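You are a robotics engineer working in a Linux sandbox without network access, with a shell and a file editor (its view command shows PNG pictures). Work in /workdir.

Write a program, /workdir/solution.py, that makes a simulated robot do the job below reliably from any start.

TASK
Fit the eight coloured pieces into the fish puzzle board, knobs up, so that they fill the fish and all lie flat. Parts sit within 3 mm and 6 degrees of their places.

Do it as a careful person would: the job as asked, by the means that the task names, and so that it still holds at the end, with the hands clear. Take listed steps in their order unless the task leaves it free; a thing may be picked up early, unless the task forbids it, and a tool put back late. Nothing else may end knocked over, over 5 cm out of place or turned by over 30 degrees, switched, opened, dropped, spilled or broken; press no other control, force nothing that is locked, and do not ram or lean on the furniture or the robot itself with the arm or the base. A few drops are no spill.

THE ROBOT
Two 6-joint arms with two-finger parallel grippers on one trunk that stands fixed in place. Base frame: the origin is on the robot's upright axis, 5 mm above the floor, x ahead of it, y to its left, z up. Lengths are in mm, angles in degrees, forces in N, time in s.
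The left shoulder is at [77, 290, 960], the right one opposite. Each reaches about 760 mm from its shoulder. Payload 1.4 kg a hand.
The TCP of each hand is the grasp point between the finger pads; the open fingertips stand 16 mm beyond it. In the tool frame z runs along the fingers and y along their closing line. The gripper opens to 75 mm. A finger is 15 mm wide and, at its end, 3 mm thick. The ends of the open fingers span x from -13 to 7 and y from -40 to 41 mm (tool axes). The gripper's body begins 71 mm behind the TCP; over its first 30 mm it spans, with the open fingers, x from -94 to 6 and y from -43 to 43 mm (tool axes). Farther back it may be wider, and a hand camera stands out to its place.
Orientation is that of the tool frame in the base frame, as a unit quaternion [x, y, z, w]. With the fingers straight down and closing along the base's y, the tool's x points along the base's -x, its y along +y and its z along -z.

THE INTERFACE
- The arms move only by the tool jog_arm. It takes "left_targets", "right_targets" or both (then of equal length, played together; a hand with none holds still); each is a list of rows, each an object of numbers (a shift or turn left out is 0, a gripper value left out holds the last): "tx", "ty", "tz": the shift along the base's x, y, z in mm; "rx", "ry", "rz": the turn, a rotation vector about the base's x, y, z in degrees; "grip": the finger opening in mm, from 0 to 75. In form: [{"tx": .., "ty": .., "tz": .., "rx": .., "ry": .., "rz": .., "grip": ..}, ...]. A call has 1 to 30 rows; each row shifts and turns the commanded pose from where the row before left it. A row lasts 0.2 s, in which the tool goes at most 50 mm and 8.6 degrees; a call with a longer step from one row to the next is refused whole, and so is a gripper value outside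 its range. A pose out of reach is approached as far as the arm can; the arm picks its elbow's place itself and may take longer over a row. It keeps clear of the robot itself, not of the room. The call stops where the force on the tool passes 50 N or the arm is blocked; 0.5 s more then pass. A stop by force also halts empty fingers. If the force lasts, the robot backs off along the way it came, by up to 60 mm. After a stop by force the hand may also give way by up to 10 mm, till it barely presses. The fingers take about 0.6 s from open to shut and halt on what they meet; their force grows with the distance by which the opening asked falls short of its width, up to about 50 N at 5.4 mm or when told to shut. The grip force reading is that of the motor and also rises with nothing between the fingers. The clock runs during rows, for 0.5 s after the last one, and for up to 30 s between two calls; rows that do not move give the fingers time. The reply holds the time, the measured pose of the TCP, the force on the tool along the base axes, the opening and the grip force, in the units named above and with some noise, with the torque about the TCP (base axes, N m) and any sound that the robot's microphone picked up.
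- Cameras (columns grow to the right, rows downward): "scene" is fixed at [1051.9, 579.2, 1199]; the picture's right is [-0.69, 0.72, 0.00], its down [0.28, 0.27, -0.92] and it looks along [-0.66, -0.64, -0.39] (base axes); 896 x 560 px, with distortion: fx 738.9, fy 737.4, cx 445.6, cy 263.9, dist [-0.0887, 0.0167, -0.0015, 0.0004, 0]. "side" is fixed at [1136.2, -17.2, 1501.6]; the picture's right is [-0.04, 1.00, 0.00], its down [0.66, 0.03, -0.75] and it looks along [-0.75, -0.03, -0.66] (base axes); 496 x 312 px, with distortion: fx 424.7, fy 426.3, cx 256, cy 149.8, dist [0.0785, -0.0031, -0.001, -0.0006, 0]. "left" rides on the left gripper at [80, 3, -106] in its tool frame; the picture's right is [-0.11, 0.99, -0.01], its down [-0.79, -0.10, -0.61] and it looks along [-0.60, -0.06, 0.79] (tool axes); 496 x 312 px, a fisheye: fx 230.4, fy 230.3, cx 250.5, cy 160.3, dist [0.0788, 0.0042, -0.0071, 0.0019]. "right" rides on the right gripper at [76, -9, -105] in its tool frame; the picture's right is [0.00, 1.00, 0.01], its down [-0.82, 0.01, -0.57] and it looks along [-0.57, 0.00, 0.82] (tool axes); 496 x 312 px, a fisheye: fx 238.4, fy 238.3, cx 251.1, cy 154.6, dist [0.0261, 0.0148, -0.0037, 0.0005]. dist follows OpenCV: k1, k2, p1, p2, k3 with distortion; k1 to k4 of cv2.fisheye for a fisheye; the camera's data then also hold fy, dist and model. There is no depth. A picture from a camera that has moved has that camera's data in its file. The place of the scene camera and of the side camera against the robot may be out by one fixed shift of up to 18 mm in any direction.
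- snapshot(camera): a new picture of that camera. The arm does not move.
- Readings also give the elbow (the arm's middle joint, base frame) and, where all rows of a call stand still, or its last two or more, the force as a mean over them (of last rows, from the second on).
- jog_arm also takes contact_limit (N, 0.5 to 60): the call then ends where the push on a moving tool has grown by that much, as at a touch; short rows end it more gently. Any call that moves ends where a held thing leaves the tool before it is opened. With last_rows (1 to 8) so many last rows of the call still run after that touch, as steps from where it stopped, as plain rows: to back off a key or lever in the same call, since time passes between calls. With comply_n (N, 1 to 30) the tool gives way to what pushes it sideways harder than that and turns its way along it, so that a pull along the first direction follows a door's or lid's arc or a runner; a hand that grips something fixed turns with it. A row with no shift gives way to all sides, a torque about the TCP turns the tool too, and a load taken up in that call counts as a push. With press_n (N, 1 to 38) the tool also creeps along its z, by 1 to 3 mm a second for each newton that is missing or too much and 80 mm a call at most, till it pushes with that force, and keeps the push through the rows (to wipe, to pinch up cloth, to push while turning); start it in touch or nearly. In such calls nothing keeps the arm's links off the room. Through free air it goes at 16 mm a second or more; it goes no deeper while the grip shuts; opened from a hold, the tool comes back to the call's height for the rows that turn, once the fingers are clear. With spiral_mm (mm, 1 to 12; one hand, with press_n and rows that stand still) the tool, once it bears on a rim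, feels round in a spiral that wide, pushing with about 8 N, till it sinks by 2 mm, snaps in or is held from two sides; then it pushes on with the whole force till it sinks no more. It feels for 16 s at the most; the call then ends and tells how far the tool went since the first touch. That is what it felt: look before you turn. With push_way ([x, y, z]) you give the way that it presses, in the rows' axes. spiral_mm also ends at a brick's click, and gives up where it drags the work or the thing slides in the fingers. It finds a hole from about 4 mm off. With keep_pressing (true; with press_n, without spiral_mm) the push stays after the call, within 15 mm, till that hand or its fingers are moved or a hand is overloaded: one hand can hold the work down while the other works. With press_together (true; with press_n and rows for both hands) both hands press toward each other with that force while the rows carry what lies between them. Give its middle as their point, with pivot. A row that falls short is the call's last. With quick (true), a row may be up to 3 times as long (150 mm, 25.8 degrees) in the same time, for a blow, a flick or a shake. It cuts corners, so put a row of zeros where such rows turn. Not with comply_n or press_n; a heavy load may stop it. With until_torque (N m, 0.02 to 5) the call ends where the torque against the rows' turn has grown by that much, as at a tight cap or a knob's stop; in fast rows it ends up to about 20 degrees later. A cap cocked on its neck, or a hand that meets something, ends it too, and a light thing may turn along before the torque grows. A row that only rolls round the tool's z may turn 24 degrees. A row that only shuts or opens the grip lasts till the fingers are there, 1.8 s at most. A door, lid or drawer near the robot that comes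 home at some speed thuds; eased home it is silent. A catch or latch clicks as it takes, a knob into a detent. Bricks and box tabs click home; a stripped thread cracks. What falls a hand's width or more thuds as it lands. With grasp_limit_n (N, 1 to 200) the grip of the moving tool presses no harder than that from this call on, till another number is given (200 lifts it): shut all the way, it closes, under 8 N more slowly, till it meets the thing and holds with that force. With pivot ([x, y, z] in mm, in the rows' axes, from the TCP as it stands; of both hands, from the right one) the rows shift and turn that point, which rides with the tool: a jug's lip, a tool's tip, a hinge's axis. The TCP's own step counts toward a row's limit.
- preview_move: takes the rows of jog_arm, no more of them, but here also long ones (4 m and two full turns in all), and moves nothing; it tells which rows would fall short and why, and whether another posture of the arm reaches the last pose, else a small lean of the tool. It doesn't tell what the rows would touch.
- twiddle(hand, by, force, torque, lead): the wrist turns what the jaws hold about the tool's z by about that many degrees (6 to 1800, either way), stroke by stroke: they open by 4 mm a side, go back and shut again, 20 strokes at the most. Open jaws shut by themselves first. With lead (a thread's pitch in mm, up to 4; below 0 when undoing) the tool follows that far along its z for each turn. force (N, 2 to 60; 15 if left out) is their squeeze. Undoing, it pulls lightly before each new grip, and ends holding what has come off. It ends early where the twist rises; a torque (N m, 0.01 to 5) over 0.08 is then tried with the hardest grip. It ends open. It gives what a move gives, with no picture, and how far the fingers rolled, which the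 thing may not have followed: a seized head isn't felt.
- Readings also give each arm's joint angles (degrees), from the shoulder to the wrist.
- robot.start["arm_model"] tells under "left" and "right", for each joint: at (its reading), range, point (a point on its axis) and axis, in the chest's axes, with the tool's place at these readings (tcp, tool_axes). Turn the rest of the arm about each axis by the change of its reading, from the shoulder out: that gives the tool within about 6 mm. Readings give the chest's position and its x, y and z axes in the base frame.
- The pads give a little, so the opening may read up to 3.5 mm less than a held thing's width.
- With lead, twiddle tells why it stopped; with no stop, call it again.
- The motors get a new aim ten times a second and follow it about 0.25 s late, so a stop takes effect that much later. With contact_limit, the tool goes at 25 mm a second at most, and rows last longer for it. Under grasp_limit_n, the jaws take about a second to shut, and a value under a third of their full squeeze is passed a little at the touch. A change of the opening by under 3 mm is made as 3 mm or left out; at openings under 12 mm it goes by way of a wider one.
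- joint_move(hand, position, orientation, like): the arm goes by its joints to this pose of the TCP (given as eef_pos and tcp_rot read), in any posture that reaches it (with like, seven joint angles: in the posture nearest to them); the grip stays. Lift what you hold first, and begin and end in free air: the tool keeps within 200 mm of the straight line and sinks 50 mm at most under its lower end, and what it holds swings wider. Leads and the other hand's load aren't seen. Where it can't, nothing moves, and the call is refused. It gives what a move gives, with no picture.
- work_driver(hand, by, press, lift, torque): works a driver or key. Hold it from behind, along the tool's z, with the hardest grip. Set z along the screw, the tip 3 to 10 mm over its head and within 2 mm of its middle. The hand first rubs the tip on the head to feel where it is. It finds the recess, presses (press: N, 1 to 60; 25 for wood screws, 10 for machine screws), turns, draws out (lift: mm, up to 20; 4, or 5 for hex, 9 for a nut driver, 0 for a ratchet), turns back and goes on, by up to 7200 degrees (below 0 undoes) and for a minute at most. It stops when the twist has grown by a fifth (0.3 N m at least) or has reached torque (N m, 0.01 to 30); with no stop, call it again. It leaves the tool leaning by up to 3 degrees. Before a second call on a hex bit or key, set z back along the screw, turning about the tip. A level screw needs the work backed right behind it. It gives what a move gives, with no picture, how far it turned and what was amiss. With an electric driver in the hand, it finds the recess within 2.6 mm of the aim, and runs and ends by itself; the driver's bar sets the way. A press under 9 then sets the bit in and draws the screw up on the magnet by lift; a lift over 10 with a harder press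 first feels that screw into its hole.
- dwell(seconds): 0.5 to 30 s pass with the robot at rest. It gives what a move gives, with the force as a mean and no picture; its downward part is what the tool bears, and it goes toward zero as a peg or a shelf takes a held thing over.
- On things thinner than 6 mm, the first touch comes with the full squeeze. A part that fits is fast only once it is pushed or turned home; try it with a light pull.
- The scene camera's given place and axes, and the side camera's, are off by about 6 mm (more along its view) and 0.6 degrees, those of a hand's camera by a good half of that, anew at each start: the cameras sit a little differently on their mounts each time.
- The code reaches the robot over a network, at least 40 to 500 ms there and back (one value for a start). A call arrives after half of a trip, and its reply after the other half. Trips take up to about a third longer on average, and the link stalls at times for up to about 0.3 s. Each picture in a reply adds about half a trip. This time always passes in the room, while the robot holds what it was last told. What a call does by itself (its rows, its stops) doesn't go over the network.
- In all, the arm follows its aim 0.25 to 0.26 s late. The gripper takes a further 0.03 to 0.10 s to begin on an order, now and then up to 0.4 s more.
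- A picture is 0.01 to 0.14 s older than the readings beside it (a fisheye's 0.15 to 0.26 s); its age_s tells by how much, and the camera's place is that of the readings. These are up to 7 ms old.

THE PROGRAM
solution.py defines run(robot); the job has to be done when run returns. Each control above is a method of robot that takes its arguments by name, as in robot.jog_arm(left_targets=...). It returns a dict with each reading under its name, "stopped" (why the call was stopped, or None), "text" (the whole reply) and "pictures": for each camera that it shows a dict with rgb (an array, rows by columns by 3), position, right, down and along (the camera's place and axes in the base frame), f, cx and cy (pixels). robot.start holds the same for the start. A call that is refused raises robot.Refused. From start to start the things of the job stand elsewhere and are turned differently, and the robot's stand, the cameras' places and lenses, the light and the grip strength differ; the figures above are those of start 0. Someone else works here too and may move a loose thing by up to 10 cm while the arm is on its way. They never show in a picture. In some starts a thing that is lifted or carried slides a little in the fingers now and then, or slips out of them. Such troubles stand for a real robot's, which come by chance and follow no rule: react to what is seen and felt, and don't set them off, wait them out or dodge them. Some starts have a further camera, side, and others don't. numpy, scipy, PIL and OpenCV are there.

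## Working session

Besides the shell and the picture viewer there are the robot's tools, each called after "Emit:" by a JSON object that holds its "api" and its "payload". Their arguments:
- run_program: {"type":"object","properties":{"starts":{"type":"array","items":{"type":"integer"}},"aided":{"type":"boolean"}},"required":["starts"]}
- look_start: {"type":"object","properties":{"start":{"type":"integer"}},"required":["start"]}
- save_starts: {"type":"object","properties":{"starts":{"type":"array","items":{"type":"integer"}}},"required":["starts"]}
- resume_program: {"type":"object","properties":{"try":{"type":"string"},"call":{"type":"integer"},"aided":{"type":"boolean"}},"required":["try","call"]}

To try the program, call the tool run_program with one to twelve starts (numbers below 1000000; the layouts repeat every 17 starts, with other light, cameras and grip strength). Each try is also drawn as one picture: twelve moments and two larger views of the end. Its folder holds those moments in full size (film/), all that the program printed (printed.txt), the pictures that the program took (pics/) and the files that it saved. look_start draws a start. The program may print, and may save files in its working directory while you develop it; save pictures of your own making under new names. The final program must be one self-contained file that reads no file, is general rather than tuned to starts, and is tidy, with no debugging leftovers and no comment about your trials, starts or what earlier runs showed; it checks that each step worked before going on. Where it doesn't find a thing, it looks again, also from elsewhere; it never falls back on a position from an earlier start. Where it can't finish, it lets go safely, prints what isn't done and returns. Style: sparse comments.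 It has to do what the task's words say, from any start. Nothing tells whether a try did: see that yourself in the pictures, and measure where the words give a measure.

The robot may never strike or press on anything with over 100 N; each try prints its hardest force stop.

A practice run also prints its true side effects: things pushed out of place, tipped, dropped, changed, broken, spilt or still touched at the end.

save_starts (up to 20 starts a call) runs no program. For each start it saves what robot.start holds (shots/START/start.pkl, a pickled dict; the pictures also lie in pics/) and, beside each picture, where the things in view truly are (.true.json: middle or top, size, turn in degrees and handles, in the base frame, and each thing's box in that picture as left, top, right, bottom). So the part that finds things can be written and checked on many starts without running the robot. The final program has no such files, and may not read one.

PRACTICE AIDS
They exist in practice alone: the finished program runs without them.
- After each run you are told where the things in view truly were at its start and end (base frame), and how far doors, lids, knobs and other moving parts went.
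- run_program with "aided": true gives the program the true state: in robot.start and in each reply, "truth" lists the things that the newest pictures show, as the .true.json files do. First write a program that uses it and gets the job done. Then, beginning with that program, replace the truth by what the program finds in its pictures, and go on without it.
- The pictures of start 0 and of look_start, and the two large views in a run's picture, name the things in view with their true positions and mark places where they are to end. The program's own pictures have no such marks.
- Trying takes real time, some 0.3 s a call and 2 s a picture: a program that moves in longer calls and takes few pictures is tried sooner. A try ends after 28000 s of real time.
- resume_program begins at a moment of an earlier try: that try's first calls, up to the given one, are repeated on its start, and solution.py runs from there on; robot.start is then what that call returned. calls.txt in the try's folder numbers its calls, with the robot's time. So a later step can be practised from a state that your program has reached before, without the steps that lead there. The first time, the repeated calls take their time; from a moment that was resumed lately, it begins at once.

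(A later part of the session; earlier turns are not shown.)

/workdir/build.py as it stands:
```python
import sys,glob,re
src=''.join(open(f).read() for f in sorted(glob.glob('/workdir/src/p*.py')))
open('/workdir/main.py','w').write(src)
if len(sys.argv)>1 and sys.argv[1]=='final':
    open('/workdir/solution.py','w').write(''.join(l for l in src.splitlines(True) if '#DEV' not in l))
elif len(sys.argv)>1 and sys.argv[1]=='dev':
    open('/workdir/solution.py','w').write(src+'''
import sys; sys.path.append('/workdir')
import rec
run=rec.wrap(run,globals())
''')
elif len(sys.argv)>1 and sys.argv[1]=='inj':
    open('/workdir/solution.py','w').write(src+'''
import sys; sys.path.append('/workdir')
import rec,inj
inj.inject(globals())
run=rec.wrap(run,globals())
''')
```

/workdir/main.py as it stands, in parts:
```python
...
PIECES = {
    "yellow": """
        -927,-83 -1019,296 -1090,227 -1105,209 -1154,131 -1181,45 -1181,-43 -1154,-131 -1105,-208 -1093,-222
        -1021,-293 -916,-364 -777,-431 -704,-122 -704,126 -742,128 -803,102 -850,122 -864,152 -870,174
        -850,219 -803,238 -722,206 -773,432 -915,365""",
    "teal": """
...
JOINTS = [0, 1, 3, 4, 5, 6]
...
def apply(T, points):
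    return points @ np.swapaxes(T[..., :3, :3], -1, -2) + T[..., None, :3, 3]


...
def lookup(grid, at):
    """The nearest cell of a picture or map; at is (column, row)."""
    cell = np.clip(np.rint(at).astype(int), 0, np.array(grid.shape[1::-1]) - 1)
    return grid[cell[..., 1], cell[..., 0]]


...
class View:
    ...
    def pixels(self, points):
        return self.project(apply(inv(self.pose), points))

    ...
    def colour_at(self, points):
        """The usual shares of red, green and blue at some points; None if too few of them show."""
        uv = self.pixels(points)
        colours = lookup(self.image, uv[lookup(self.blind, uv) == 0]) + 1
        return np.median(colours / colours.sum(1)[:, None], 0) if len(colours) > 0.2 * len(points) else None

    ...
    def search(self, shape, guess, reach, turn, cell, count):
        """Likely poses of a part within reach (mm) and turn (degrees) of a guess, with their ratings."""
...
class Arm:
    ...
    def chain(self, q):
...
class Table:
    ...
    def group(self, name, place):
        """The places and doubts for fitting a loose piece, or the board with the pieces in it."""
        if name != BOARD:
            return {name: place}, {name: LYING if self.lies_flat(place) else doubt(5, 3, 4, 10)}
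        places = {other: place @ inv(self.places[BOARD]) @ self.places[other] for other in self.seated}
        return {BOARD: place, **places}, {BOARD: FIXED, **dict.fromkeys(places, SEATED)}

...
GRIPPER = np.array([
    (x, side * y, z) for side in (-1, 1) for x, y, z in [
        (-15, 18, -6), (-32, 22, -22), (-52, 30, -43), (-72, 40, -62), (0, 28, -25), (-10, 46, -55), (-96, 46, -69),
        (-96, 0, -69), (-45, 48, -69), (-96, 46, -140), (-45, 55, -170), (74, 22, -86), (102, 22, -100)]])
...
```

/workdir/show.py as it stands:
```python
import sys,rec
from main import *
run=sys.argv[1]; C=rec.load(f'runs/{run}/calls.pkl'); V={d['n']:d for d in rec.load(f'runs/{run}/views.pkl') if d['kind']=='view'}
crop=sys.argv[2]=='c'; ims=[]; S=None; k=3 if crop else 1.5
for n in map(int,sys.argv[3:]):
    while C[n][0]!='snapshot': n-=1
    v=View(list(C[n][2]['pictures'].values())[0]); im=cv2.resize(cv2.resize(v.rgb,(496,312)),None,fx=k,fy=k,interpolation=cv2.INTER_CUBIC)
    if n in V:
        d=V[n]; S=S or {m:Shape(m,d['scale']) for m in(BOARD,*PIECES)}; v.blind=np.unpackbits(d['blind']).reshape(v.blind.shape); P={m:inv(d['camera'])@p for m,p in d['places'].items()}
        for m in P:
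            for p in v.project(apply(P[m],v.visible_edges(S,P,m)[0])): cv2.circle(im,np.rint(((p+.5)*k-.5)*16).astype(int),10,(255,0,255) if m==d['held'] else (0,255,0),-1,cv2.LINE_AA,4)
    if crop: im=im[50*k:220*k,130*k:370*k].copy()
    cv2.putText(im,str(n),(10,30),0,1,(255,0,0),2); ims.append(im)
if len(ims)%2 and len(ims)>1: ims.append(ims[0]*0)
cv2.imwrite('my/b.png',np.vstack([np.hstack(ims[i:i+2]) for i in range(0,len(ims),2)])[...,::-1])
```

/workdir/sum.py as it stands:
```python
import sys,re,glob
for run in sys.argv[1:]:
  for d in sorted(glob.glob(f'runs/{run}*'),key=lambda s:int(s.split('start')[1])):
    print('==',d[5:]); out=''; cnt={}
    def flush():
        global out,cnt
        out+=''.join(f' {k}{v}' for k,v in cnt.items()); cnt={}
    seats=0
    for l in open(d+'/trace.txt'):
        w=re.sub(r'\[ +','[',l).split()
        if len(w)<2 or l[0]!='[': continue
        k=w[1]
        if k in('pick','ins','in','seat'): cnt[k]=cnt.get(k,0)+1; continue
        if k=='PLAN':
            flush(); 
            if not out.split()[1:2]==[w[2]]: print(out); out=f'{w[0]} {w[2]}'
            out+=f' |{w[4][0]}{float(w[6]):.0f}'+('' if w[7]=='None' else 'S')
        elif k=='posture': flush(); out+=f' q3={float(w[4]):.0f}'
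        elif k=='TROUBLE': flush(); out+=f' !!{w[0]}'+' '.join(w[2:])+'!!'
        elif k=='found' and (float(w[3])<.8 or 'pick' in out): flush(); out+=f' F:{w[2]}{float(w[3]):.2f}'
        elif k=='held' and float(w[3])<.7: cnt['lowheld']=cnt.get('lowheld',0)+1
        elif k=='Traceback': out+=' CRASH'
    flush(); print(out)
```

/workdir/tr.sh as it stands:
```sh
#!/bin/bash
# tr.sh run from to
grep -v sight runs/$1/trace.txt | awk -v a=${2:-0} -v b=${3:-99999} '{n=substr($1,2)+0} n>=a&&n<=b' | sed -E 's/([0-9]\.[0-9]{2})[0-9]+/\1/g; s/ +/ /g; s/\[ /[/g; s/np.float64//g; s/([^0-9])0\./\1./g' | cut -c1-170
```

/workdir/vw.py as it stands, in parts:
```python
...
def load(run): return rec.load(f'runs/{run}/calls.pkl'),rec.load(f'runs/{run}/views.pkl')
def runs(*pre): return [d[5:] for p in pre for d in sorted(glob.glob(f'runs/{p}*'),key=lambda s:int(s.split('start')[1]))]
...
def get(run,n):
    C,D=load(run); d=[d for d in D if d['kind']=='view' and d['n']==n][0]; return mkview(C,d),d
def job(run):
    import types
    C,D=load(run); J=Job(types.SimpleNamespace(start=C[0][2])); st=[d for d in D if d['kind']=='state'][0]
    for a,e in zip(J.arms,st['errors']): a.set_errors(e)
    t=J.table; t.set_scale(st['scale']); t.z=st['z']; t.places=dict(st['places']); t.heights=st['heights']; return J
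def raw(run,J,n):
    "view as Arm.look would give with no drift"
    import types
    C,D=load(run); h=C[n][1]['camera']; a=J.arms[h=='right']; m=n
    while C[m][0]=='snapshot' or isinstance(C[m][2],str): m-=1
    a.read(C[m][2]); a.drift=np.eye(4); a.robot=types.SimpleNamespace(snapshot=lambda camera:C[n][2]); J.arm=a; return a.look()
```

View /workdir/runs/030_start105/film.png

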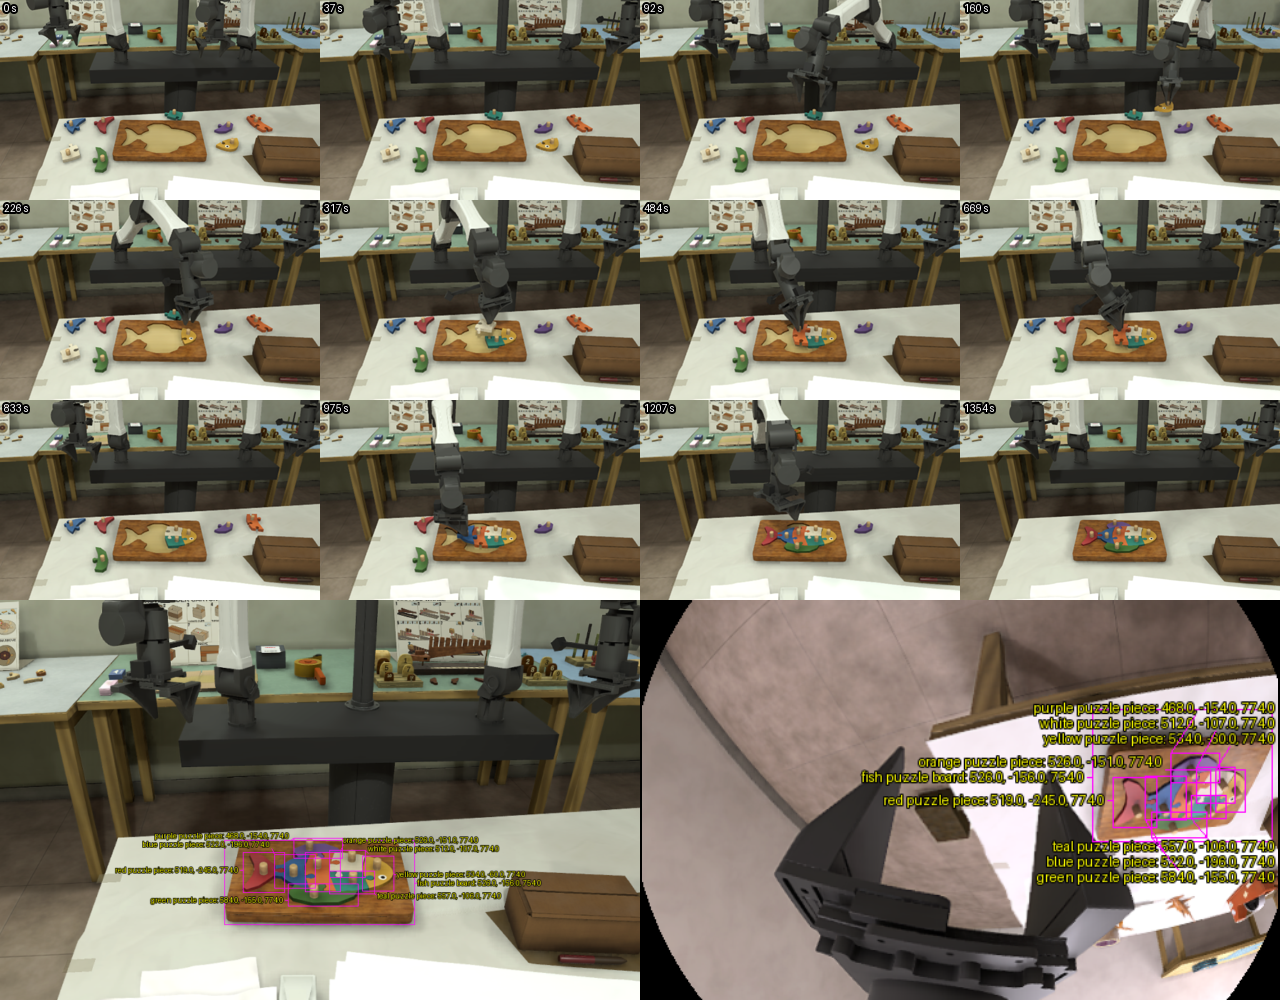

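```bash
cd /workdir && cat > meas.py <<'E'
import sys,numpy as np
from main import PIECES
mid=np.array([(lambda c:(c.min(0)+c.max(0))/2)(np.array([p.split(',') for p in t.split()],float)[1:]/10) for t in PIECES.values()])
for line in sys.stdin:
    if not line.strip(): continue
    n,*v=line.split(); v=np.array(v,float); b=v[:3]; P=v[3:].reshape(8,2)-b[:2]
    a=np.radians(b[2]); P=P@np.array([[np.cos(a),-np.sin(a)],[np.sin(a),np.cos(a)]])
    s=(P*mid).sum()/(mid*mid).sum(); print(n,'scale %.3f'%s,'worst offset %.1f mm'%np.linalg.norm(P-s*mid,axis=1).max())
E
python meas.py <<'E'
100 540 -268 101 559 -364 522 -326 565 -312 540 -273 532 -228 523 -178 482 -285 596 -255
101 513 -40 -95 521 60 546 13 500 12 514 -34 510 -81 505 -131 573 -38 454 -37
102 557 -109 -92 560 -19 584 -61 543 -64 557 -104 556 -146 553 -192 611 -106 503 -109
103 497 -185 -75 473 -95 510 -129 469 -145 496 -181 507 -223 518 -270 551 -166 444 -201
104 407 -74 -85 398 28 430 -16 384 -25 406 -69 410 -116 415 -168 467 -62 347 -82
105 526 -156 -95 534 -60 557 -106 512 -107 526 -151 522 -196 519 -245 584 -155 468 -154
106 365 -179 -7 266 -168 313 -145 313 -191 359 -179 405 -185 456 -190 366 -120 360 -238
107 497 -62 173 590 -73 544 -94 544 -50 502 -62 458 -57 411 -51 495 -118 501 -6
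108 428 -14 -81 413 83 447 43 403 31 427 -9 433 -55 441 -104 485 1 370 -26
109 497 -185 -76 473 -92 510 -127 468 -143 495 -180 507 -224 519 -271 552 -165 442 -201
110 431 -149 -6 331 -139 378 -115 380 -162 425 -149 472 -153 523 -157 431 -88 427 -208
112 458 -154 16 372 -179 403 -144 419 -182 452 -156 492 -144 536 -132 437 -105 473 -204
E
python build.py dev
```

```text
100 scale 1.039 worst offset 1.6 mm
101 scale 1.056 worst offset 1.6 mm
102 scale 0.950 worst offset 1.1 mm
103 scale 0.991 worst offset 1.8 mm
104 scale 1.078 worst offset 1.2 mm
105 scale 1.020 worst offset 1.0 mm
106 scale 1.051 worst offset 2.1 mm
107 scale 0.988 worst offset 1.2 mm
108 scale 1.039 worst offset 1.5 mm
109 scale 1.018 worst offset 1.2 mm
110 scale 1.061 worst offset 1.9 mm
112 scale 0.939 worst offset 2.0 mm
```

Emit:
{"api": "run_program", "payload": {"starts": [103,105,106,107,112], "aided": true}}

```text
start 103: the program ran to its end; ended at 1102 s after 614 calls; force stops 0; side effects: none; picture: runs/031_start103/film.png
truly, at the start (base frame, mm): fish puzzle board middle [497.0, -185.0, 766.0], turned -75.0 degrees; yellow puzzle piece middle [339.0, -226.0, 770.0], turned -47.0 degrees; teal puzzle piece middle [459.0, 176.0, 770.0], turned 24.0 degrees; white puzzle piece middle [484.0, -475.0, 770.0], turned 1.0 degrees; orange puzzle piece middle [453.0, 41.0, 770.0], turned -168.0 degrees; blue puzzle piece middle [590.0, -488.0, 770.0], turned 99.0 degrees; red puzzle piece middle [407.0, -400.0, 770.0], turned 93.0 degrees; green puzzle piece middle [604.0, 24.0, 770.0], turned -171.0 degrees; purple puzzle piece middle [521.0, 275.0, 770.0], turned 17.0 degrees; tall table carton back long flap middle [657.0, 418.0, 899.0], turned to -0.0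 degrees (shut 0.0, open 110.0); tall table carton first short flap middle [665.0, 365.0, 895.0], turned to -0.0 degrees (shut 0.0, open 110.0); tall table carton second short flap middle [705.0, 442.0, 895.0], turned to -0.0 degrees (shut 0.0, open 110.0); tall table carton middle [685.0, 404.0, 824.0], turned 63.0 degrees; tall table carton front long flap middle [713.0, 390.0, 899.0], turned to -0.0 degrees (shut 0.0, open 110.0)
truly, at the end (base frame, mm): fish puzzle board middle [497.0, -185.0, 766.0], turned -75.0 degrees; yellow puzzle piece middle [473.0, -94.0, 786.0], turned -76.0 degrees; teal puzzle piece middle [510.0, -129.0, 786.0], turned -76.0 degrees; white puzzle piece middle [469.0, -144.0, 786.0], turned -76.0 degrees; orange puzzle piece middle [496.0, -181.0, 786.0], turned -75.0 degrees; blue puzzle piece middle [507.0, -223.0, 786.0], turned -75.0 degrees; red puzzle piece middle [519.0, -270.0, 786.0], turned -76.0 degrees; green puzzle piece middle [550.0, -166.0, 786.0], turned -76.0 degrees; purple puzzle piece middle [444.0, -202.0, 786.0], turned -75.0 degrees; tall table carton back long flap middle [657.0, 418.0, 899.0], turned to -0.0 degrees (shut 0.0, open 110.0); tall table carton first short flap middle [665.0, 365.0, 895.0], turned to -0.0 degrees (shut 0.0, open 110.0)
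truly, parts that move: tall table carton back long flap turns from 0 (shut) to 110 (open) degrees: -0 at the start, -0 to -0 on the way, -0 at the end; tall table carton first short flap turns from 0 (shut) to 110 (open) degrees: -0 at the start, -0 to -0 on the way, -0 at the end; tall table carton second short flap turns from 0 (shut) to 110 (open) degrees: -0 at the start, -0 to -0 on the way, -0 at the end; tall table carton front long flap turns from 0 (shut) to 110 (open) degrees: -0 at the start, -0 to -0 on the way, -0 at the end; flat table carton first short flap turns from 0 (shut) to 110 (open) degrees: -0 at the start, -0 to -0 on the way, -0 at the end; flat table carton back long flap turns from 0 (shut) to 110 (open) degrees: -0 at the start, -0 to -0 on the way, -0 at the end; flat table carton front long flap turns from 0 (shut) to 110 (open) degrees: -0 at the start, -0 to -0 on the way, -0 at the end; flat table carton second short flap turns from 0 (shut) to 110 (open) degrees: -0 at the start, -0 to -0 on the way, -0 at the end
Trying again: lost sight of the blue piece.
All eight pieces lie flat in the board.
calls 614 clock 1101.4 real 1003 cpu 60

start 105: the program ran to its end; ended at 810 s after 506 calls; force stops 0; side effects: none; picture: runs/031_start105/film.png
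truly, at the start (base frame, mm): fish puzzle board middle [526.0, -156.0, 754.0], turned -95.0 degrees; yellow puzzle piece middle [568.0, 72.0, 757.0], turned -159.0 degrees; teal puzzle piece middle [371.0, -87.0, 757.0], turned 58.0 degrees; white puzzle piece middle [572.0, -445.0, 757.0], turned 123.0 degrees; orange puzzle piece middle [448.0, 226.0, 757.0], turned -74.0 degrees; blue puzzle piece middle [416.0, -462.0, 757.0], turned -110.0 degrees; red puzzle piece middle [416.0, -359.0, 757.0], turned 76.0 degrees; green puzzle piece middle [606.0, -345.0, 757.0], turned 13.0 degrees; purple puzzle piece middle [468.0, 82.0, 757.0], turned 118.0 degrees; flat table carton first short flap middle [658.0, 150.0, 808.0], turned to -0.0 degrees (shut 0.0, open 110.0); flat table carton back long flap middle [644.0, 221.0, 813.0], turned to -0.0 degrees (shut 0.0, open 110.0)
truly, at the end (base frame, mm): fish puzzle board middle [526.0, -156.0, 754.0], turned -95.0 degrees; yellow puzzle piece middle [534.0, -59.0, 774.0], turned -95.0 degrees; teal puzzle piece middle [558.0, -106.0, 774.0], turned -95.0 degrees; white puzzle piece middle [513.0, -107.0, 774.0], turned -96.0 degrees; orange puzzle piece middle [526.0, -151.0, 774.0], turned -95.0 degrees; blue puzzle piece middle [522.0, -197.0, 774.0], turned -94.0 degrees; red puzzle piece middle [519.0, -246.0, 774.0], turned -95.0 degrees; green puzzle piece middle [584.0, -155.0, 774.0], turned -95.0 degrees; purple puzzle piece middle [468.0, -154.0, 774.0], turned -94.0 degrees; tall table carton back long flap middle [680.0, 434.0, 880.0], turned to -0.0 degrees (shut 0.0, open 110.0); tall table carton first short flap middle [687.0, 384.0, 876.0], turned to -0.0 degrees (shut 0.0, open 110.0)
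truly, parts that move: flat table carton first short flap turns from 0 (shut) to 110 (open) degrees: -0 at the start, -0 to -0 on the way, -0 at the end; flat table carton back long flap turns from 0 (shut) to 110 (open) degrees: -0 at the start, -0 to -0 on the way, -0 at the end; flat table carton front long flap turns from 0 (shut) to 110 (open) degrees: -0 at the start, -0 to -0 on the way, -0 at the end; flat table carton second short flap turns from 0 (shut) to 110 (open) degrees: -0 at the start, -0 to -0 on the way, -0 at the end; tall table carton first short flap turns from 0 (shut) to 110 (open) degrees: -0 at the start, -0 to -0 on the way, -0 at the end; tall table carton back long flap turns from 0 (shut) to 110 (open) degrees: -0 at the start, -0 to -0 on the way, -0 at the end; tall table carton front long flap turns from 0 (shut) to 110 (open) degrees: -0 at the start, -0 to -0 on the way, -0 at the end
All eight pieces lie flat in the board.
calls 506 clock 809.5 real 751 cpu 60

start 106: the program ran to its end; ended at 1023 s after 712 calls; force stops 0; side effects: none; picture: runs/031_start106/film.png
truly, at the start (base frame, mm): fish puzzle board middle [365.0, -179.0, 758.0], turned -7.0 degrees; yellow puzzle piece middle [224.0, -419.0, 762.0], turned -85.0 degrees; teal puzzle piece middle [408.0, 164.0, 762.0], turned 6.0 degrees; white puzzle piece middle [442.0, -421.0, 762.0], turned 69.0 degrees; orange puzzle piece middle [396.0, 311.0, 762.0], turned -72.0 degrees; blue puzzle piece middle [317.0, 49.0, 762.0], turned -79.0 degrees; red puzzle piece middle [250.0, -345.0, 762.0], turned 89.0 degrees; green puzzle piece middle [508.0, 26.0, 762.0], turned 101.0 degrees; purple puzzle piece middle [327.0, -449.0, 762.0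], turned -126.0 degrees; flat table carton first short flap middle [544.0, 135.0, 810.0], turned to -0.0 degrees (shut 0.0, open 110.0); flat table carton back long flap middle [541.0, 205.0, 815.0], turned to -0.0 degrees (shut 0.0, open 110.0); flat table carton front long flap middle [587.0, 190.0, 815.0], turned to -0.0 degrees (shut 0.0, open 110.0); flat table carton middle [564.0, 197.0, 778.0], turned 72.0 degrees; carving wrapped in paper middle [634.0, -240.0, 763.0], turned 168.0 degrees; flat table carton second short flap middle [584.0, 260.0, 810.0], turned to -0.0 degrees (shut 0.0, open 110.0); pale pink wrapping sheet middle [630.0, -357.0, 752.0], its own corners [[744.0, -438.0, 748.0], [749.0, -281.0, 759.0], [518.0, -277.0, 755.0], [512.0, -431.0, 753.0]], 100% lying open
truly, at the end (base frame, mm): fish puzzle board middle [365.0, -179.0, 758.0], turned -7.0 degrees; yellow puzzle piece middle [266.0, -168.0, 779.0], turned -7.0 degrees; teal puzzle piece middle [314.0, -145.0, 779.0], turned -7.0 degrees; white puzzle piece middle [313.0, -191.0, 779.0], turned -7.0 degrees; orange puzzle piece middle [359.0, -179.0, 779.0], turned -7.0 degrees; blue puzzle piece middle [405.0, -185.0, 779.0], turned -7.0 degrees; red puzzle piece middle [455.0, -191.0, 779.0], turned -7.0 degrees; green puzzle piece middle [366.0, -120.0, 779.0], turned -7.0 degrees; purple puzzle piece middle [360.0, -238.0, 779.0], turned -7.0 degrees; tall table carton first short flap middle [618.0, 444.0, 881.0], turned to -0.0 degrees (shut 0.0, open 110.0); flat table carton back long flap middle [541.0, 205.0, 815.0], turned to -0.0 degrees (shut 0.0, open 110.0); flat table carton second short flap middle [584.0, 260.0, 810.0], turned to -0.0 degrees (shut 0.0, open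 110.0); tall table carton back long flap middle [646.0, 487.0, 886.0], turned to -0.0 degrees (shut 0.0, open 110.0); tall table carton front long flap middle [667.0, 430.0, 886.0], turned to -0.0 degrees (shut 0.0, open 110.0); flat table carton middle [564.0, 197.0, 778.0], turned 72.0 degrees; flat table carton front long flap middle [587.0, 190.0, 815.0], turned to -0.0 degrees (shut 0.0, open 110.0)
truly, parts that move: flat table carton first short flap turns from 0 (shut) to 110 (open) degrees: -0 at the start, -0 to -0 on the way, -0 at the end; flat table carton back long flap turns from 0 (shut) to 110 (open) degrees: -0 at the start, -0 to -0 on the way, -0 at the end; flat table carton front long flap turns from 0 (shut) to 110 (open) degrees: -0 at the start, -0 to -0 on the way, -0 at the end; flat table carton second short flap turns from 0 (shut) to 110 (open) degrees: -0 at the start, -0 to -0 on the way, -0 at the end; tall table carton first short flap turns from 0 (shut) to 110 (open) degrees: -0 at the start, -0 to -0 on the way, -0 at the end; tall table carton back long flap turns from 0 (shut) to 110 (open) degrees: -0 at the start, -0 to -0 on the way, -0 at the end; tall table carton front long flap turns from 0 (shut) to 110 (open) degrees: -0 at the start, -0 to -0 on the way, -0 at the end
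Trying again: the right arm stopped: out of reach.
All eight pieces lie flat in the board.
calls 712 clock 1022.7 real 1247 cpu 75

start 107: the program ran to its end; ended at 972 s after 653 calls; force stops 0; side effects: none; picture: runs/031_start107/film.png
truly, at the start (base frame, mm): fish puzzle board middle [497.0, -62.0, 761.0], turned 173.0 degrees; yellow puzzle piece middle [549.0, -408.0, 765.0], turned -1.0 degrees; teal puzzle piece middle [419.0, 135.0, 765.0], turned 21.0 degrees; white puzzle piece middle [550.0, 397.0, 765.0], turned -54.0 degrees; orange puzzle piece middle [379.0, -301.0, 765.0], turned -124.0 degrees; blue puzzle piece middle [448.0, -409.0, 765.0], turned -106.0 degrees; red puzzle piece middle [569.0, 87.0, 765.0], turned 106.0 degrees; green puzzle piece middle [530.0, -264.0, 765.0], turned 177.0 degrees; purple puzzle piece middle [426.0, 280.0, 765.0], turned 28.0 degrees; flat table carton back long flap middle [665.0, 245.0, 819.0], turned to -0.0 degrees (shut 0.0, open 110.0); flat table carton first short flap middle [670.0, 175.0, 815.0], turned to -0.0 degrees (shut 0.0, open 110.0); flat table carton front long flap middle [712.0, 232.0, 819.0], turned to -0.0 degrees (shut 0.0, open 110.0); flat table carton middle [689.0, 239.0, 782.0], turned 74.0 degrees; flat table carton second short flap middle [707.0, 302.0, 815.0], turned to -0.0 degrees (shut 0.0, open 110.0)
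truly, at the end (base frame, mm): fish puzzle board middle [497.0, -62.0, 761.0], turned 173.0 degrees; yellow puzzle piece middle [587.0, -73.0, 781.0], turned 173.0 degrees; teal puzzle piece middle [542.0, -94.0, 781.0], turned 173.0 degrees; white puzzle piece middle [543.0, -51.0, 781.0], turned 173.0 degrees; orange puzzle piece middle [501.0, -62.0, 781.0], turned 173.0 degrees; blue puzzle piece middle [458.0, -57.0, 781.0], turned 173.0 degrees; red puzzle piece middle [411.0, -51.0, 781.0], turned 173.0 degrees; green puzzle piece middle [495.0, -118.0, 781.0], turned 173.0 degrees; purple puzzle piece middle [501.0, -6.0, 781.0], turned 173.0 degrees
truly, parts that move: flat table carton back long flap turns from 0 (shut) to 110 (open) degrees: -0 at the start, -0 to -0 on the way, -0 at the end; flat table carton first short flap turns from 0 (shut) to 110 (open) degrees: -0 at the start, -0 to -0 on the way, -0 at the end; flat table carton front long flap turns from 0 (shut) to 110 (open) degrees: -0 at the start, -0 to -0 on the way, -0 at the end; flat table carton second short flap turns from 0 (shut) to 110 (open) degrees: -0 at the start, -0 to -0 on the way, -0 at the end; tall table carton back long flap turns from 0 (shut) to 110 (open) degrees: -0 at the start, -0 to -0 on the way, -0 at the end; tall table carton first short flap turns from 0 (shut) to 110 (open) degrees: -0 at the start, -0 to -0 on the way, -0 at the end; tall table carton front long flap turns from 0 (shut) to 110 (open) degrees: -0 at the start, -0 to -0 on the way, -0 at the end
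Trying again: the yellow piece or its place is out of reach.
Trying again: the yellow piece or its place is out of reach.
Trying again: the yellow piece or its place is out of reach.
Trying again: the yellow piece is not where it was.
All eight pieces lie flat in the board.
calls 653 clock 971.6 real 1014 cpu 75

start 112: the program ran to its end; ended at 1126 s after 789 calls; force stops 0; side effects: none; picture: runs/031_start112/film.png
truly, at the start (base frame, mm): fish puzzle board middle [458.0, -154.0, 758.0], turned 16.0 degrees; yellow puzzle piece middle [578.0, -340.0, 761.0], turned 112.0 degrees; teal puzzle piece middle [368.0, 172.0, 761.0], turned 167.0 degrees; white puzzle piece middle [552.0, -427.0, 761.0], turned 157.0 degrees; orange puzzle piece middle [425.0, 397.0, 761.0], turned -43.0 degrees; blue puzzle piece middle [417.0, -429.0, 761.0], turned 147.0 degrees; red puzzle piece middle [376.0, -354.0, 761.0], turned 109.0 degrees; green puzzle piece middle [562.0, 81.0, 761.0], turned 17.0 degrees; purple puzzle piece middle [426.0, 96.0, 761.0], turned -14.0 degrees; flat table carton first short flap middle [595.0, 173.0, 815.0], turned to -0.0 degrees (shut 0.0, open 110.0); flat table carton back long flap middle [579.0, 246.0, 820.0], turned to -0.0 degrees (shut 0.0, open 110.0); flat table carton front long flap middle [630.0, 239.0, 820.0], turned to -0.0 degrees (shut 0.0, open 110.0); flat table carton middle [605.0, 242.0, 780.0], turned 82.0 degrees; flat table carton second short flap middle [614.0, 312.0, 815.0], turned to -0.0 degrees (shut 0.0, open 110.0); tall table carton first short flap middle [618.0, 404.0, 883.0], turned to -0.0 degrees (shut 0.0, open 110.0); tall table carton back long flap middle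 [587.0, 446.0, 888.0], turned to -0.0 degrees (shut 0.0, open 110.0)
truly, at the end (base frame, mm): fish puzzle board middle [456.0, -153.0, 758.0], turned 15.0 degrees; yellow puzzle piece middle [370.0, -176.0, 776.0], turned 14.0 degrees; teal puzzle piece middle [402.0, -141.0, 776.0], turned 14.0 degrees; white puzzle piece middle [417.0, -179.0, 776.0], turned 15.0 degrees; orange puzzle piece middle [451.0, -154.0, 776.0], turned 15.0 degrees; blue puzzle piece middle [491.0, -143.0, 776.0], turned 15.0 degrees; red puzzle piece middle [534.0, -132.0, 776.0], turned 15.0 degrees; green puzzle piece middle [437.0, -103.0, 776.0], turned 14.0 degrees; purple puzzle piece middle [471.0, -203.0, 776.0], turned 15.0 degrees; tall table carton back long flap middle [587.0, 446.0, 888.0], turned to -0.0 degrees (shut 0.0, open 110.0); tall table carton first short flap middle [618.0, 404.0, 883.0], turned to -0.0 degrees (shut 0.0, open 110.0); flat table carton back long flap middle [579.0, 246.0, 820.0], turned to -0.0 degrees (shut 0.0, open 110.0); tall table carton middle [617.0, 446.0, 814.0], turned 91.0 degrees; tall table carton front long flap middle [648.0, 446.0, 888.0], turned to -0.0 degrees (shut 0.0, open 110.0); flat table carton second short flap middle [614.0, 312.0, 815.0], turned to -0.0 degrees (shut 0.0, open 110.0); flat table carton middle [605.0, 242.0, 780.0], turned 82.0 degrees
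truly, parts that move: flat table carton first short flap turns from 0 (shut) to 110 (open) degrees: -0 at the start, -0 to -0 on the way, -0 at the end; flat table carton back long flap turns from 0 (shut) to 110 (open) degrees: -0 at the start, -0 to -0 on the way, -0 at the end; flat table carton front long flap turns from 0 (shut) to 110 (open) degrees: -0 at the start, -0 to -0 on the way, -0 at the end; flat table carton second short flap turns from 0 (shut) to 110 (open) degrees: -0 at the start, -0 to -0 on the way, -0 at the end; tall table carton first short flap turns from 0 (shut) to 110 (open) degrees: -0 at the start, -0 to -0 on the way, -0 at the end; tall table carton back long flap turns from 0 (shut) to 110 (open) degrees: -0 at the start, -0 to -0 on the way, -0 at the end; tall table carton front long flap turns from 0 (shut) to 110 (open) degrees: -0 at the start, -0 to -0 on the way, -0 at the end; tall table carton second short flap turns from 0 (shut) to 110 (open) degrees: -0 at the start, -0 to -0 on the way, -0 at the end
Trying again: the right arm stopped: stopped in row 10 (right hand): the held thing left the tool; the commanded pose is now the measured one.
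All eight pieces lie flat in the board.
calls 789 clock 1126.2 real 1261 cpu 75
```

```bash
cd /workdir && cp solution_v6_final.py solution.py; python sum.py 031 | cut -c1-260 | head -60; ./tr.sh 031_start107 0 260 | grep -v "ins \|pick \|held\|seat\|parallax" | head -50
```

```text
== 031_start103

[59] yellow |r0 pick3 q3=76 ins10 seat3
[103] teal |l31S pick2 |r0 pick3 q3=66 ins24 in2 seat3
[197] white |r0 pick2 q3=73 ins21 seat2
[261] orange |r15 pick2 q3=80 ins13 in1 seat2
[306] blue |r31S !![310]lost sight of the blue piece!! |r-10 pick2 q3=68 ins23 lowheld1 seat3
[383] red |r0 pick3 q3=68 ins26 seat3
[461] green |l41S pick4 |r21 pick3 q3=69 ins17 in3 lowheld1 seat3
[543] purple |l15S pick2 |r0 pick2 q3=87 ins10 in1 seat20
== 031_start105
 F:white0.66
[60] yellow |l26S pick2 |r21 pick2 q3=67 ins8 in1 seat2
[113] teal |r26 pick2 q3=60 ins15 in2 seat2
[163] white |r21 pick2 q3=73 ins11 seat3
[208] orange |r41 pick5 q3=113 ins7 in1 seat2
[249] blue |r0 pick2 q3=71 ins9 seat2
[287] red |r0 pick2 q3=75 ins20 in1 seat3
[350] green |r26S pick3 |r26 pick2 q3=69 ins20 seat2
[430] purple |l8S pick2 |r0 pick2 q3=89 ins12 seat18
== 031_start106

[61] yellow |r-10 !![65]the right arm stopped: out of reach!! |r0 pick2 q3=130 ins8 in1 seat3
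[108] teal |l-10 pick3 q3=62 ins18 seat4
[174] white |r0 pick1 q3=123 ins13 in2 seat4
[223] orange |l8S pick1 |r21 pick2 q3=127 ins17 in3 seat2
[296] blue |r0 pick2 q3=90 ins23 lowheld1 in1 seat3
[363] red |r0 pick2 q3=75 ins35 lowheld2 in1 seat3
[455] green |r21 pick5 q3=103 ins84 lowheld4 in3 seat2
[651] purple |r0 pick2 q3=105 ins15 in1 seat20
== 031_start107

[60] yellow |l-10 !![60]the yellow piece or its place is out of reach!! |l-10 !![67]the yellow piece or its place is out of reach!! |l-10 !![73]the yellow piece or its place is out of reach!!
[74] teal |l8S pick2 |r26 pick2 q3=67 ins9 in3 seat2
[133] white |l36 pick4 q3=59 ins23 in1 seat3
[206] orange |r21 pick2 q3=69 ins13 in2 seat2
[253] blue |r0 pick2 q3=72 ins19 seat2
[311] red |l21 pick2 q3=67 ins49 lowheld1 in1 seat2
[432] green |r0 pick2 q3=73 ins16 lowheld1 in3 seat2
[486] purple |l-10 pick4 q3=51 ins27 seat3 F:yellow0.92
[573] yellow |r21S !![576]the yellow piece is not where it was!! |r21S pick2 |r36 pick2 q3=63 ins13 seat22
== 031_start112

[59] yellow |r21S pick4 |r0 pick2 q3=103 ins17 seat2
[137] teal |l8S pick1 |r0 pick2 q3=85 ins15 in3 lowheld2 seat3
[207] white |r-10 pick2 lowheld1 q3=96 ins24 seat3
[281] orange |l8S pick2 |r0 pick2 q3=85 ins11 in1 seat2
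[344] blue |r0 pick4 !![361]the right arm stopped: stopped in row 10 (right hand): the held thing left the tool; the commanded pose is now the measured one!! seat8 F:blue0.93 |r8 pick2 q3=65 ins17 in1 lowheld1 seat3
[431] red |r21 pick3 q3=65 ins64 lowheld2 in1 seat2
[583] green |l26S pick2 |r0 pick2 q3=78 ins47 lowheld7 in5 seat3
[720] purple |r21 pick3 q3=87 ins16 in1 seat21
[60] calibrated 747.97 .98 [508.46 -46.43 747.98] [3.92 2.28 2.78 3.14 1.64 3.2 1.49 1.21 2.74 2.13 1.47 3.76 1.99 1.39 2.42 1.55 2.99 3.37 1.84 1.82 1.47 1.18 2.36 1.04]
[60] found yellow .93 (array([569.1 , -400.3 , 747.98]), (.0))
[60] found teal .91 (array([422.19, 149.44, 747.98]), (.0))
[60] found white .87 (array([530.04, 409.25, 747.98]), (.0))
[60] found orange .88 (array([384.51, -291.52, 747.98]), (8.53e-07))
[60] found blue .90 (array([473.36, -403.64, 747.98]), (.0))
[60] found red .83 (array([566.93, 101.01, 747.98]), (.0))
[60] found green .87 (array([532.83, -253.82, 747.98]), (1.47e-06))
[60] found purple .93 (array([440.29, 294.19, 747.98]), (.0))
[60] PLAN yellow inf left lean -10.00 None
[60] TROUBLE the yellow piece or its place is out of reach
[67] found yellow .88 (array([575.34, -403.79, 747.98]), (.0))
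[67] PLAN yellow inf left lean -10.00 None
[67] TROUBLE the yellow piece or its place is out of reach
[73] found yellow .87 (array([576.64, -403.12, 747.98]), (.0))
[73] PLAN yellow inf left lean -10.00 None
[73] TROUBLE the yellow piece or its place is out of reach
[74] PLAN teal 6.98 left lean 7.99 [408. 128.]
[93] PLAN teal 4.26 right lean 25.99 None
[108] posture [23.21 55.22 66.69 35.72 91.85 -6.12]
[120] in [2.51 .99 -.62 .25 -.38 .11]
[122] in [-1.3 -.69 -1.7 -.09 .48 .13]
[124] in [1.24 .74 -.97 .28 -.02 -.11]
[133] PLAN white 8.63 left lean 36.00 None
[151] posture [34.55 60.98 58.89 24.39 88.15 -4.17]
[193] in [1.77 -1.32 -1.89 -.39 -.84 -.01]
[206] PLAN orange 2.62 right lean 20.99 None
[220] posture [30.32 53.61 68.63 40.75 94.44 1.19]
[242] in [1.58 1.4 -.54 .25 -.38 .07]
[244] in [1.6 1. -.54 .15 -.49 -.01]
[253] PLAN blue .12 right lean 7.01e-15 None
```

```bash
cd /workdir && ./tr.sh 031_start107 566 590 | head -12; grep -A12 "STOP" runs/031_start106/trace.txt | cut -c1-300 | head -16; python - <<'E' | head -30
from vw import *
C,D=load('031_start106')
for n in range(62,66):
    print(n,C[n][0],len(C[n][1].get('right_targets',[])),C[n][2].get('right_joint angles'),C[n][2].get('right_eef_pos'))
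print(C[64][2]['text'][:600]); print(C[0][2]['arm_model']['right']['range'])
E
ls runs/030_start105/pics | sed -n '200,204p'
```

```text
[567] seat purple .93 True [.43 .01 -1.54] [.25 -.17]
[567] parallax .52 1.89
[569] seat purple .95 True [.3 -.3 -1.36] [1.09 -.98]
[569] parallax 1.73 .21
[573] found yellow .91 (array([567.45, -401.52, 747.98]), (.0))
[573] PLAN yellow 10.89 right lean 20.99 [456. -400.]
[576] TROUBLE the yellow piece is not where it was
[580] found yellow .92 (array([567.57, -401.66, 747.98]), (.0))
[580] PLAN yellow 10.92 right lean 20.99 [456. -400.]
[585] pick [-1.01 -1.85 -3.08 -.27 .33 -.44] .91 4.80
[587] pick [.34 -.16 1.23 .4 -.41 .61] .89 4.99
[589] held yellow .88 0 [-.28 -.28 -.05 .02 -.03 -.4 ] 11.1
[64] STOP oint angles: [-48.0, 13.4, 0.0, 129.2, 48.9, 84.7, 25.6]
right_elbow: [113.9, -360.0, 1216.9]
right hand out of reach, approached as far as the arm can: row 18 (row 18: the arm would meet the robot's body; short by 9.0 mm and 0.0 degrees)
right joints allow a turn about the tool's z of: [60.0, -150.0]
chest position: [0.1, 0.0, 959.9]
chest axes: [[1.0, 0.0, 0.0], [0.0, 1.0, 0.0], [0.0, 0.0, 1.0]]
[65] TROUBLE the right arm stopped: out of reach
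[70] found yellow 0.9570974934938826 (array([ 220.21, -423.19,  747.02]), np.float64(0.0))
[70] PLAN yellow 2.028397135644167 right lean 7.016709298534876e-15 None
[76] pick [ 3.65 -1.51 -1.22 -1.09  0.   -0.25] 0.91 -0.2542866481037436
[78] pick [ 0.62  0.64 -0.5  -0.78  1.13 -0.35] 0.94 -0.6562021991155689
[80] held yellow 0.92 0 [ 0.16  0.01  0.13  0.   -0.07 -0.38] 12.5
[83] held yellow 0.88 0 [ 0.12  0.25  0.08  0.17 -0.06 -0.33] 12.5
62 jog_arm 0 [-31.3, -2.9, 0.0, 108.7, 70.3, 89.1, -6.3] [256.8, -422.3, 971.7]
63 joint_move 0 [-31.3, -2.8, 0.0, 108.7, 70.3, 89.0, -6.3] [257.2, -421.8, 971.8]
64 jog_arm 19 [-48.0, 13.4, 0.0, 129.2, 48.9, 84.7, 25.6] [213.6, -419.6, 833.5]
65 joint_move 0 [-48.0, 13.4, 0.0, 129.2, 48.7, 84.8, 25.6] [214.1, -420.2, 833.2]
clock: 160.4
left_eef_pos: [256.0, 419.3, 963.5]
left_tcp_rot: [-0.187, 0.982, 0.007, 0.026]
left_force: [3.8, 1.7, 1.9]
left_torque: [-0.04, -0.07, -0.07]
left_grip_width: 75.1
left_finger_force: 0.1
left_joint angles: [-29.9, -2.5, 0.0, 110.4, 69.1, 89.7, -8.4]
left_elbow: [67.1, 303.8, 1224.1]
right_eef_pos: [213.6, -419.6, 833.5]
right_tcp_rot: [0.599, 0.793, 0.064, -0.089]
right_force: [1.1, 0.2, 1.7]
right_torque: [0.03, 0.06, 0.08]
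right_grip_width: 32.2
right_finger_force: 0.1
right_joint angles: [-48.0, 13.4, 0.0, 129.2, 48.9, 84.7, 25.6]
right_elbow: [113.9, -360.0, 1216.9]
right han
[[-148.0, 173.0], [-88.0, 118.0], [0.0, 0.0], [2.0, 175.0], [-88.0, 88.0], [2.0, 178.0], [-118.0, 118.0]]
265_right.png
267_right.json
267_right.png
269_right.json
269_right.png
```

```bash
cd /workdir && python build.py && cat > t50.py <<'E'
from vw import *
import re
out=[]
for run in runs('025','028','029','031'):
    C,D=load(run); J=job(run)
    for n,c in enumerate(C):
        if c[0]=='jog_arm':
            for a in J.arms:
                if a.hand+'_targets' in c[1]:
                    q=np.radians(c[2][a.hand+'_joint angles'])[JOINTS]; T,piv,_=a.chain(q); P=apply(T,GRIPPER); i=P[:,0].argmin()
                    m=re.search(r'out of reach.*',c[2]['text'])
                    if m: print(run,n,a.hand,np.degrees(q).round(),T[:3,3].round(),'pt',GRIPPER[i],P[i].round(),'piv',piv[3:].round().tolist(),m.group(0)[50:150])
                    else: out.append((P[i,0],run,n,GRIPPER[i],P[i].round(),piv[3:].round().tolist(),np.degrees(q).round()))
out.sort(key=lambda o:o[0]); seen=set()
for o in out:
    k=(o[1],o[2]//20)
    if k not in seen and len(seen)<10: seen.add(k); print(*o[1:])
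print()
out.sort(key=lambda o:-o[-1][2]); seen=set()
for o in out:
    k=(o[1],o[2]//20)
    if k not in seen and len(seen)<8: seen.add(k); print(*o[1:])
E
python t50.py | cut -c1-300 | head -30; python show.py 031_start107 c 575 583 2>&1 | head -3
```

```text
029_start36 449 right [ 51.  14. 129.  34.  89. -22.] [ 228. -117.  814.] pt [ 102   22 -100] [ 176. -212.  910.] piv [[236.0, -84.0, 1056.0], [263.0, -51.0, 984.0], [239.0, -80.0, 947.0]] w 9 (row 9: the arm would meet the robot's body; short by 4.0 mm and 1.0 degrees)
031_start106 64 right [-48.  13. 129.  49.  85.  26.] [ 213. -419.  833.] pt [ 102  -22 -100] [ 172. -350.  953.] piv [[246.0, -506.0, 1059.0], [262.0, -524.0, 978.0], [234.0, -488.0, 952.0]] w 18 (row 18: the arm would meet the robot's body; short by 9.0 mm and 0.0 degrees)
025_start5 708 [ 102  -22 -100] [ 135. -403. 1067.] [[279.0, -432.0, 1207.0], [314.0, -452.0, 1133.0], [280.0, -433.0, 1097.0]] [-31.  -3. 111.  72.  91. -10.]
025_start5 191 [ 102  -22 -100] [ 135. -402. 1067.] [[279.0, -429.0, 1208.0], [314.0, -450.0, 1134.0], [280.0, -431.0, 1099.0]] [-30.  -4. 111.  72.  92. -10.]
029_start39 295 [ 102  -22 -100] [ 136. -403. 1067.] [[280.0, -429.0, 1208.0], [315.0, -450.0, 1134.0], [281.0, -431.0, 1099.0]] [-30.  -4. 111.  72.  92. -10.]
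031_start107 653 [ 102  -22 -100] [ 136. -404. 1066.] [[280.0, -433.0, 1207.0], [314.0, -454.0, 1133.0], [280.0, -434.0, 1097.0]] [-31.  -3. 111.  72.  91. -11.]
025_start5 118 [ 102  -22 -100] [ 136. -402. 1068.] [[280.0, -430.0, 1208.0], [315.0, -450.0, 1134.0], [281.0, -431.0, 1099.0]] [-30.  -4. 111.  72.  92. -10.]
031_start107 47 [ 102  -22 -100] [ 137. -402. 1068.] [[278.0, -430.0, 1212.0], [314.0, -451.0, 1139.0], [280.0, -432.0, 1102.0]] [-31.  -4. 110.  72.  91. -10.]
031_start107 488 [ 102  -22 -100] [ 137. -402. 1065.] [[280.0, -431.0, 1206.0], [315.0, -452.0, 1133.0], [281.0, -433.0, 1097.0]] [-31.  -3. 111.  71.  91. -10.]
029_start39 44 [ 102  -22 -100] [ 137. -404. 1067.] [[280.0, -429.0, 1208.0], [316.0, -450.0, 1135.0], [282.0, -431.0, 1099.0]] [-30.  -4. 111.  72.  92. -11.]
031_start107 75 [ 102  -22 -100] [ 137. -402. 1065.] [[283.0, -432.0, 1203.0], [316.0, -452.0, 1129.0], [282.0, -433.0, 1094.0]] [-31.  -3. 111.  72.  92. -10.]
029_start39 174 [ 102  -22 -100] [ 137. -402. 1067.] [[281.0, -429.0, 1208.0], [316.0, -449.0, 1134.0], [282.0, -430.0, 1099.0]] [-30.  -3. 111.  72.  92. -10.]

029_start36 64 [ 102  -22 -100] [180. 478. 861.] [[238.0, 350.0, 1016.0], [274.0, 360.0, 941.0], [236.0, 346.0, 907.0]] [-16.   4. 154.  23.  84. -92.]
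028_start38 464 [-10  46 -55] [ 198. -324.  831.] [[258.0, -300.0, 1014.0], [294.0, -300.0, 938.0], [253.0, -300.0, 905.0]] [  0.   8. 152.  24.  89. -79.]
031_start106 367 [-10  46 -55] [ 198. -325.  832.] [[258.0, -301.0, 1015.0], [294.0, -301.0, 939.0], [253.0, -301.0, 906.0]] [ -0.   7. 152.  24.  89. -80.]
029_start55 439 [-10  46 -55] [ 199. -324.  830.] [[259.0, -301.0, 1013.0], [295.0, -301.0, 938.0], [254.0, -300.0, 904.0]] [ -0.   8. 151.  23.  89. -79.]
029_start55 441 [-10  46 -55] [ 202. -324.  829.] [[259.0, -300.0, 1013.0], [296.0, -300.0, 938.0], [256.0, -300.0, 904.0]] [ -0.   8. 151.  22.  89. -80.]
029_start55 100 [-10 -46 -55] [ 195. -225.  855.] [[255.0, -249.0, 1038.0], [291.0, -239.0, 962.0], [251.0, -249.0, 929.0]] [ 15.   2. 149.  31.  89.  92.]
028_start40 463 [ -45  -55 -170] [204. 330. 955.] [[265.0, 334.0, 1023.0], [298.0, 340.0, 946.0], [259.0, 318.0, 917.0]] [-10.   7. 149.  29.  65. -96.]
025_start13 295 [ 102  -22 -100] [195. 387. 867.] [[268.0, 275.0, 1027.0], [312.0, 270.0, 956.0], [274.0, 270.0, 918.0]] [  7.   6. 148.  22.  82. -58.]
```

View /workdir/my/b.png

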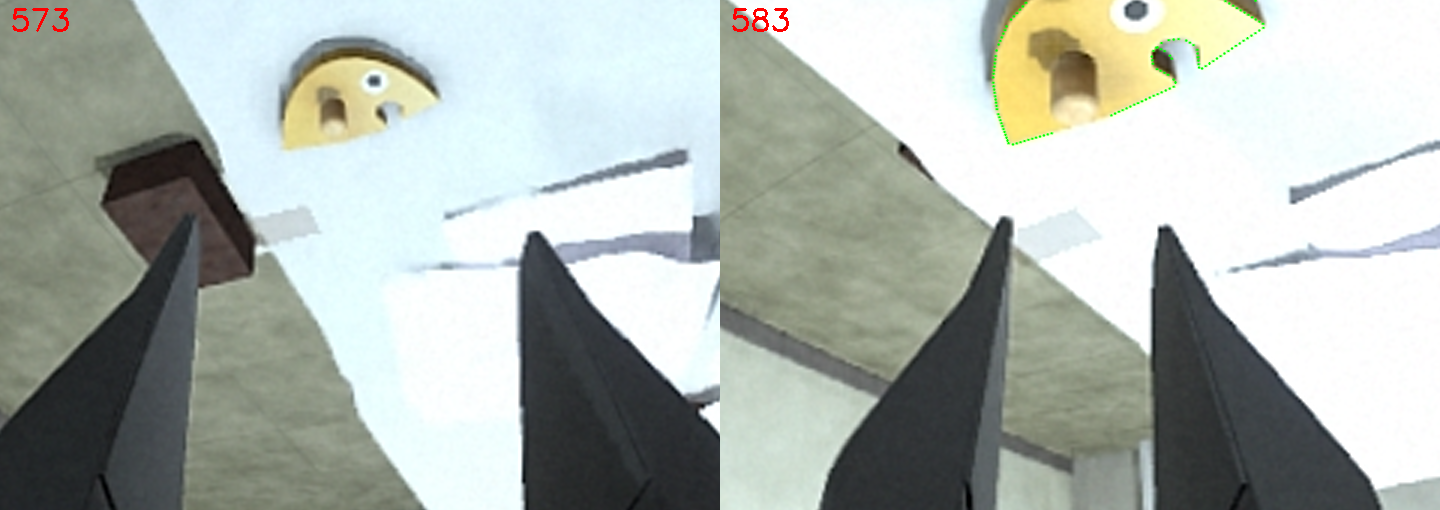

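```bash
cd /workdir && cat vw.py | head -50; python - <<'E' | head -30
from vw import *
run='031_start107'; C,D=load(run); J=job(run)
for d in D:
    if d['kind']=='view' and d['n'] in (576,583):
        v=raw(run,J,d['n']); v.pose=d['camera']; sh=J.table.shapes['yellow']; pl=d['places']['yellow']
        f=v.colour_at(apply(pl,sh.face)); print(d['n'],d['shares'],f,cv2.cvtColor(f[None,None],cv2.COLOR_RGB2HSV), np.median(lookup(v.image,v.pixels(apply(pl,sh.face))),0))
E
python show.py 031_start107 f 576 583
```

```text
# helpers to rebuild views from recorded runs
import rec,glob,functools,main
from main import *
main.trace=lambda *a:None; main.keep=lambda **k:None
@functools.lru_cache(2)
def load(run): return rec.load(f'runs/{run}/calls.pkl'),rec.load(f'runs/{run}/views.pkl')
def runs(*pre): return [d[5:] for p in pre for d in sorted(glob.glob(f'runs/{p}*'),key=lambda s:int(s.split('start')[1]))]
def mkview(C,d):
    v=View(list(C[d['n']][2]['pictures'].values())[0]); v.pose=d['camera']; v.blind=np.unpackbits(d['blind']).reshape(v.blind.shape); return v
def get(run,n):
    C,D=load(run); d=[d for d in D if d['kind']=='view' and d['n']==n][0]; return mkview(C,d),d
def job(run):
    import types
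    C,D=load(run); J=Job(types.SimpleNamespace(start=C[0][2])); st=[d for d in D if d['kind']=='state'][0]
    for a,e in zip(J.arms,st['errors']): a.set_errors(e)
    t=J.table; t.set_scale(st['scale']); t.z=st['z']; t.places=dict(st['places']); t.heights=st['heights']; return J
def raw(run,J,n):
    "view as Arm.look would give with no drift"
    import types
    C,D=load(run); h=C[n][1]['camera']; a=J.arms[h=='right']; m=n
    while C[m][0]=='snapshot' or isinstance(C[m][2],str): m-=1
    a.read(C[m][2]); a.drift=np.eye(4); a.robot=types.SimpleNamespace(snapshot=lambda camera:C[n][2]); J.arm=a; return a.look()
576 {'yellow': np.float64(0.9381908494279932)} [0.37 0.36 0.28] [[[53.68  0.24  0.37]]] [238.18 232.95 180.06]
583 {'yellow': np.float64(0.9557375876464262)} [0.4  0.37 0.24] [[[47.33  0.41  0.4 ]]] [251.33 226.56 139.31]
```

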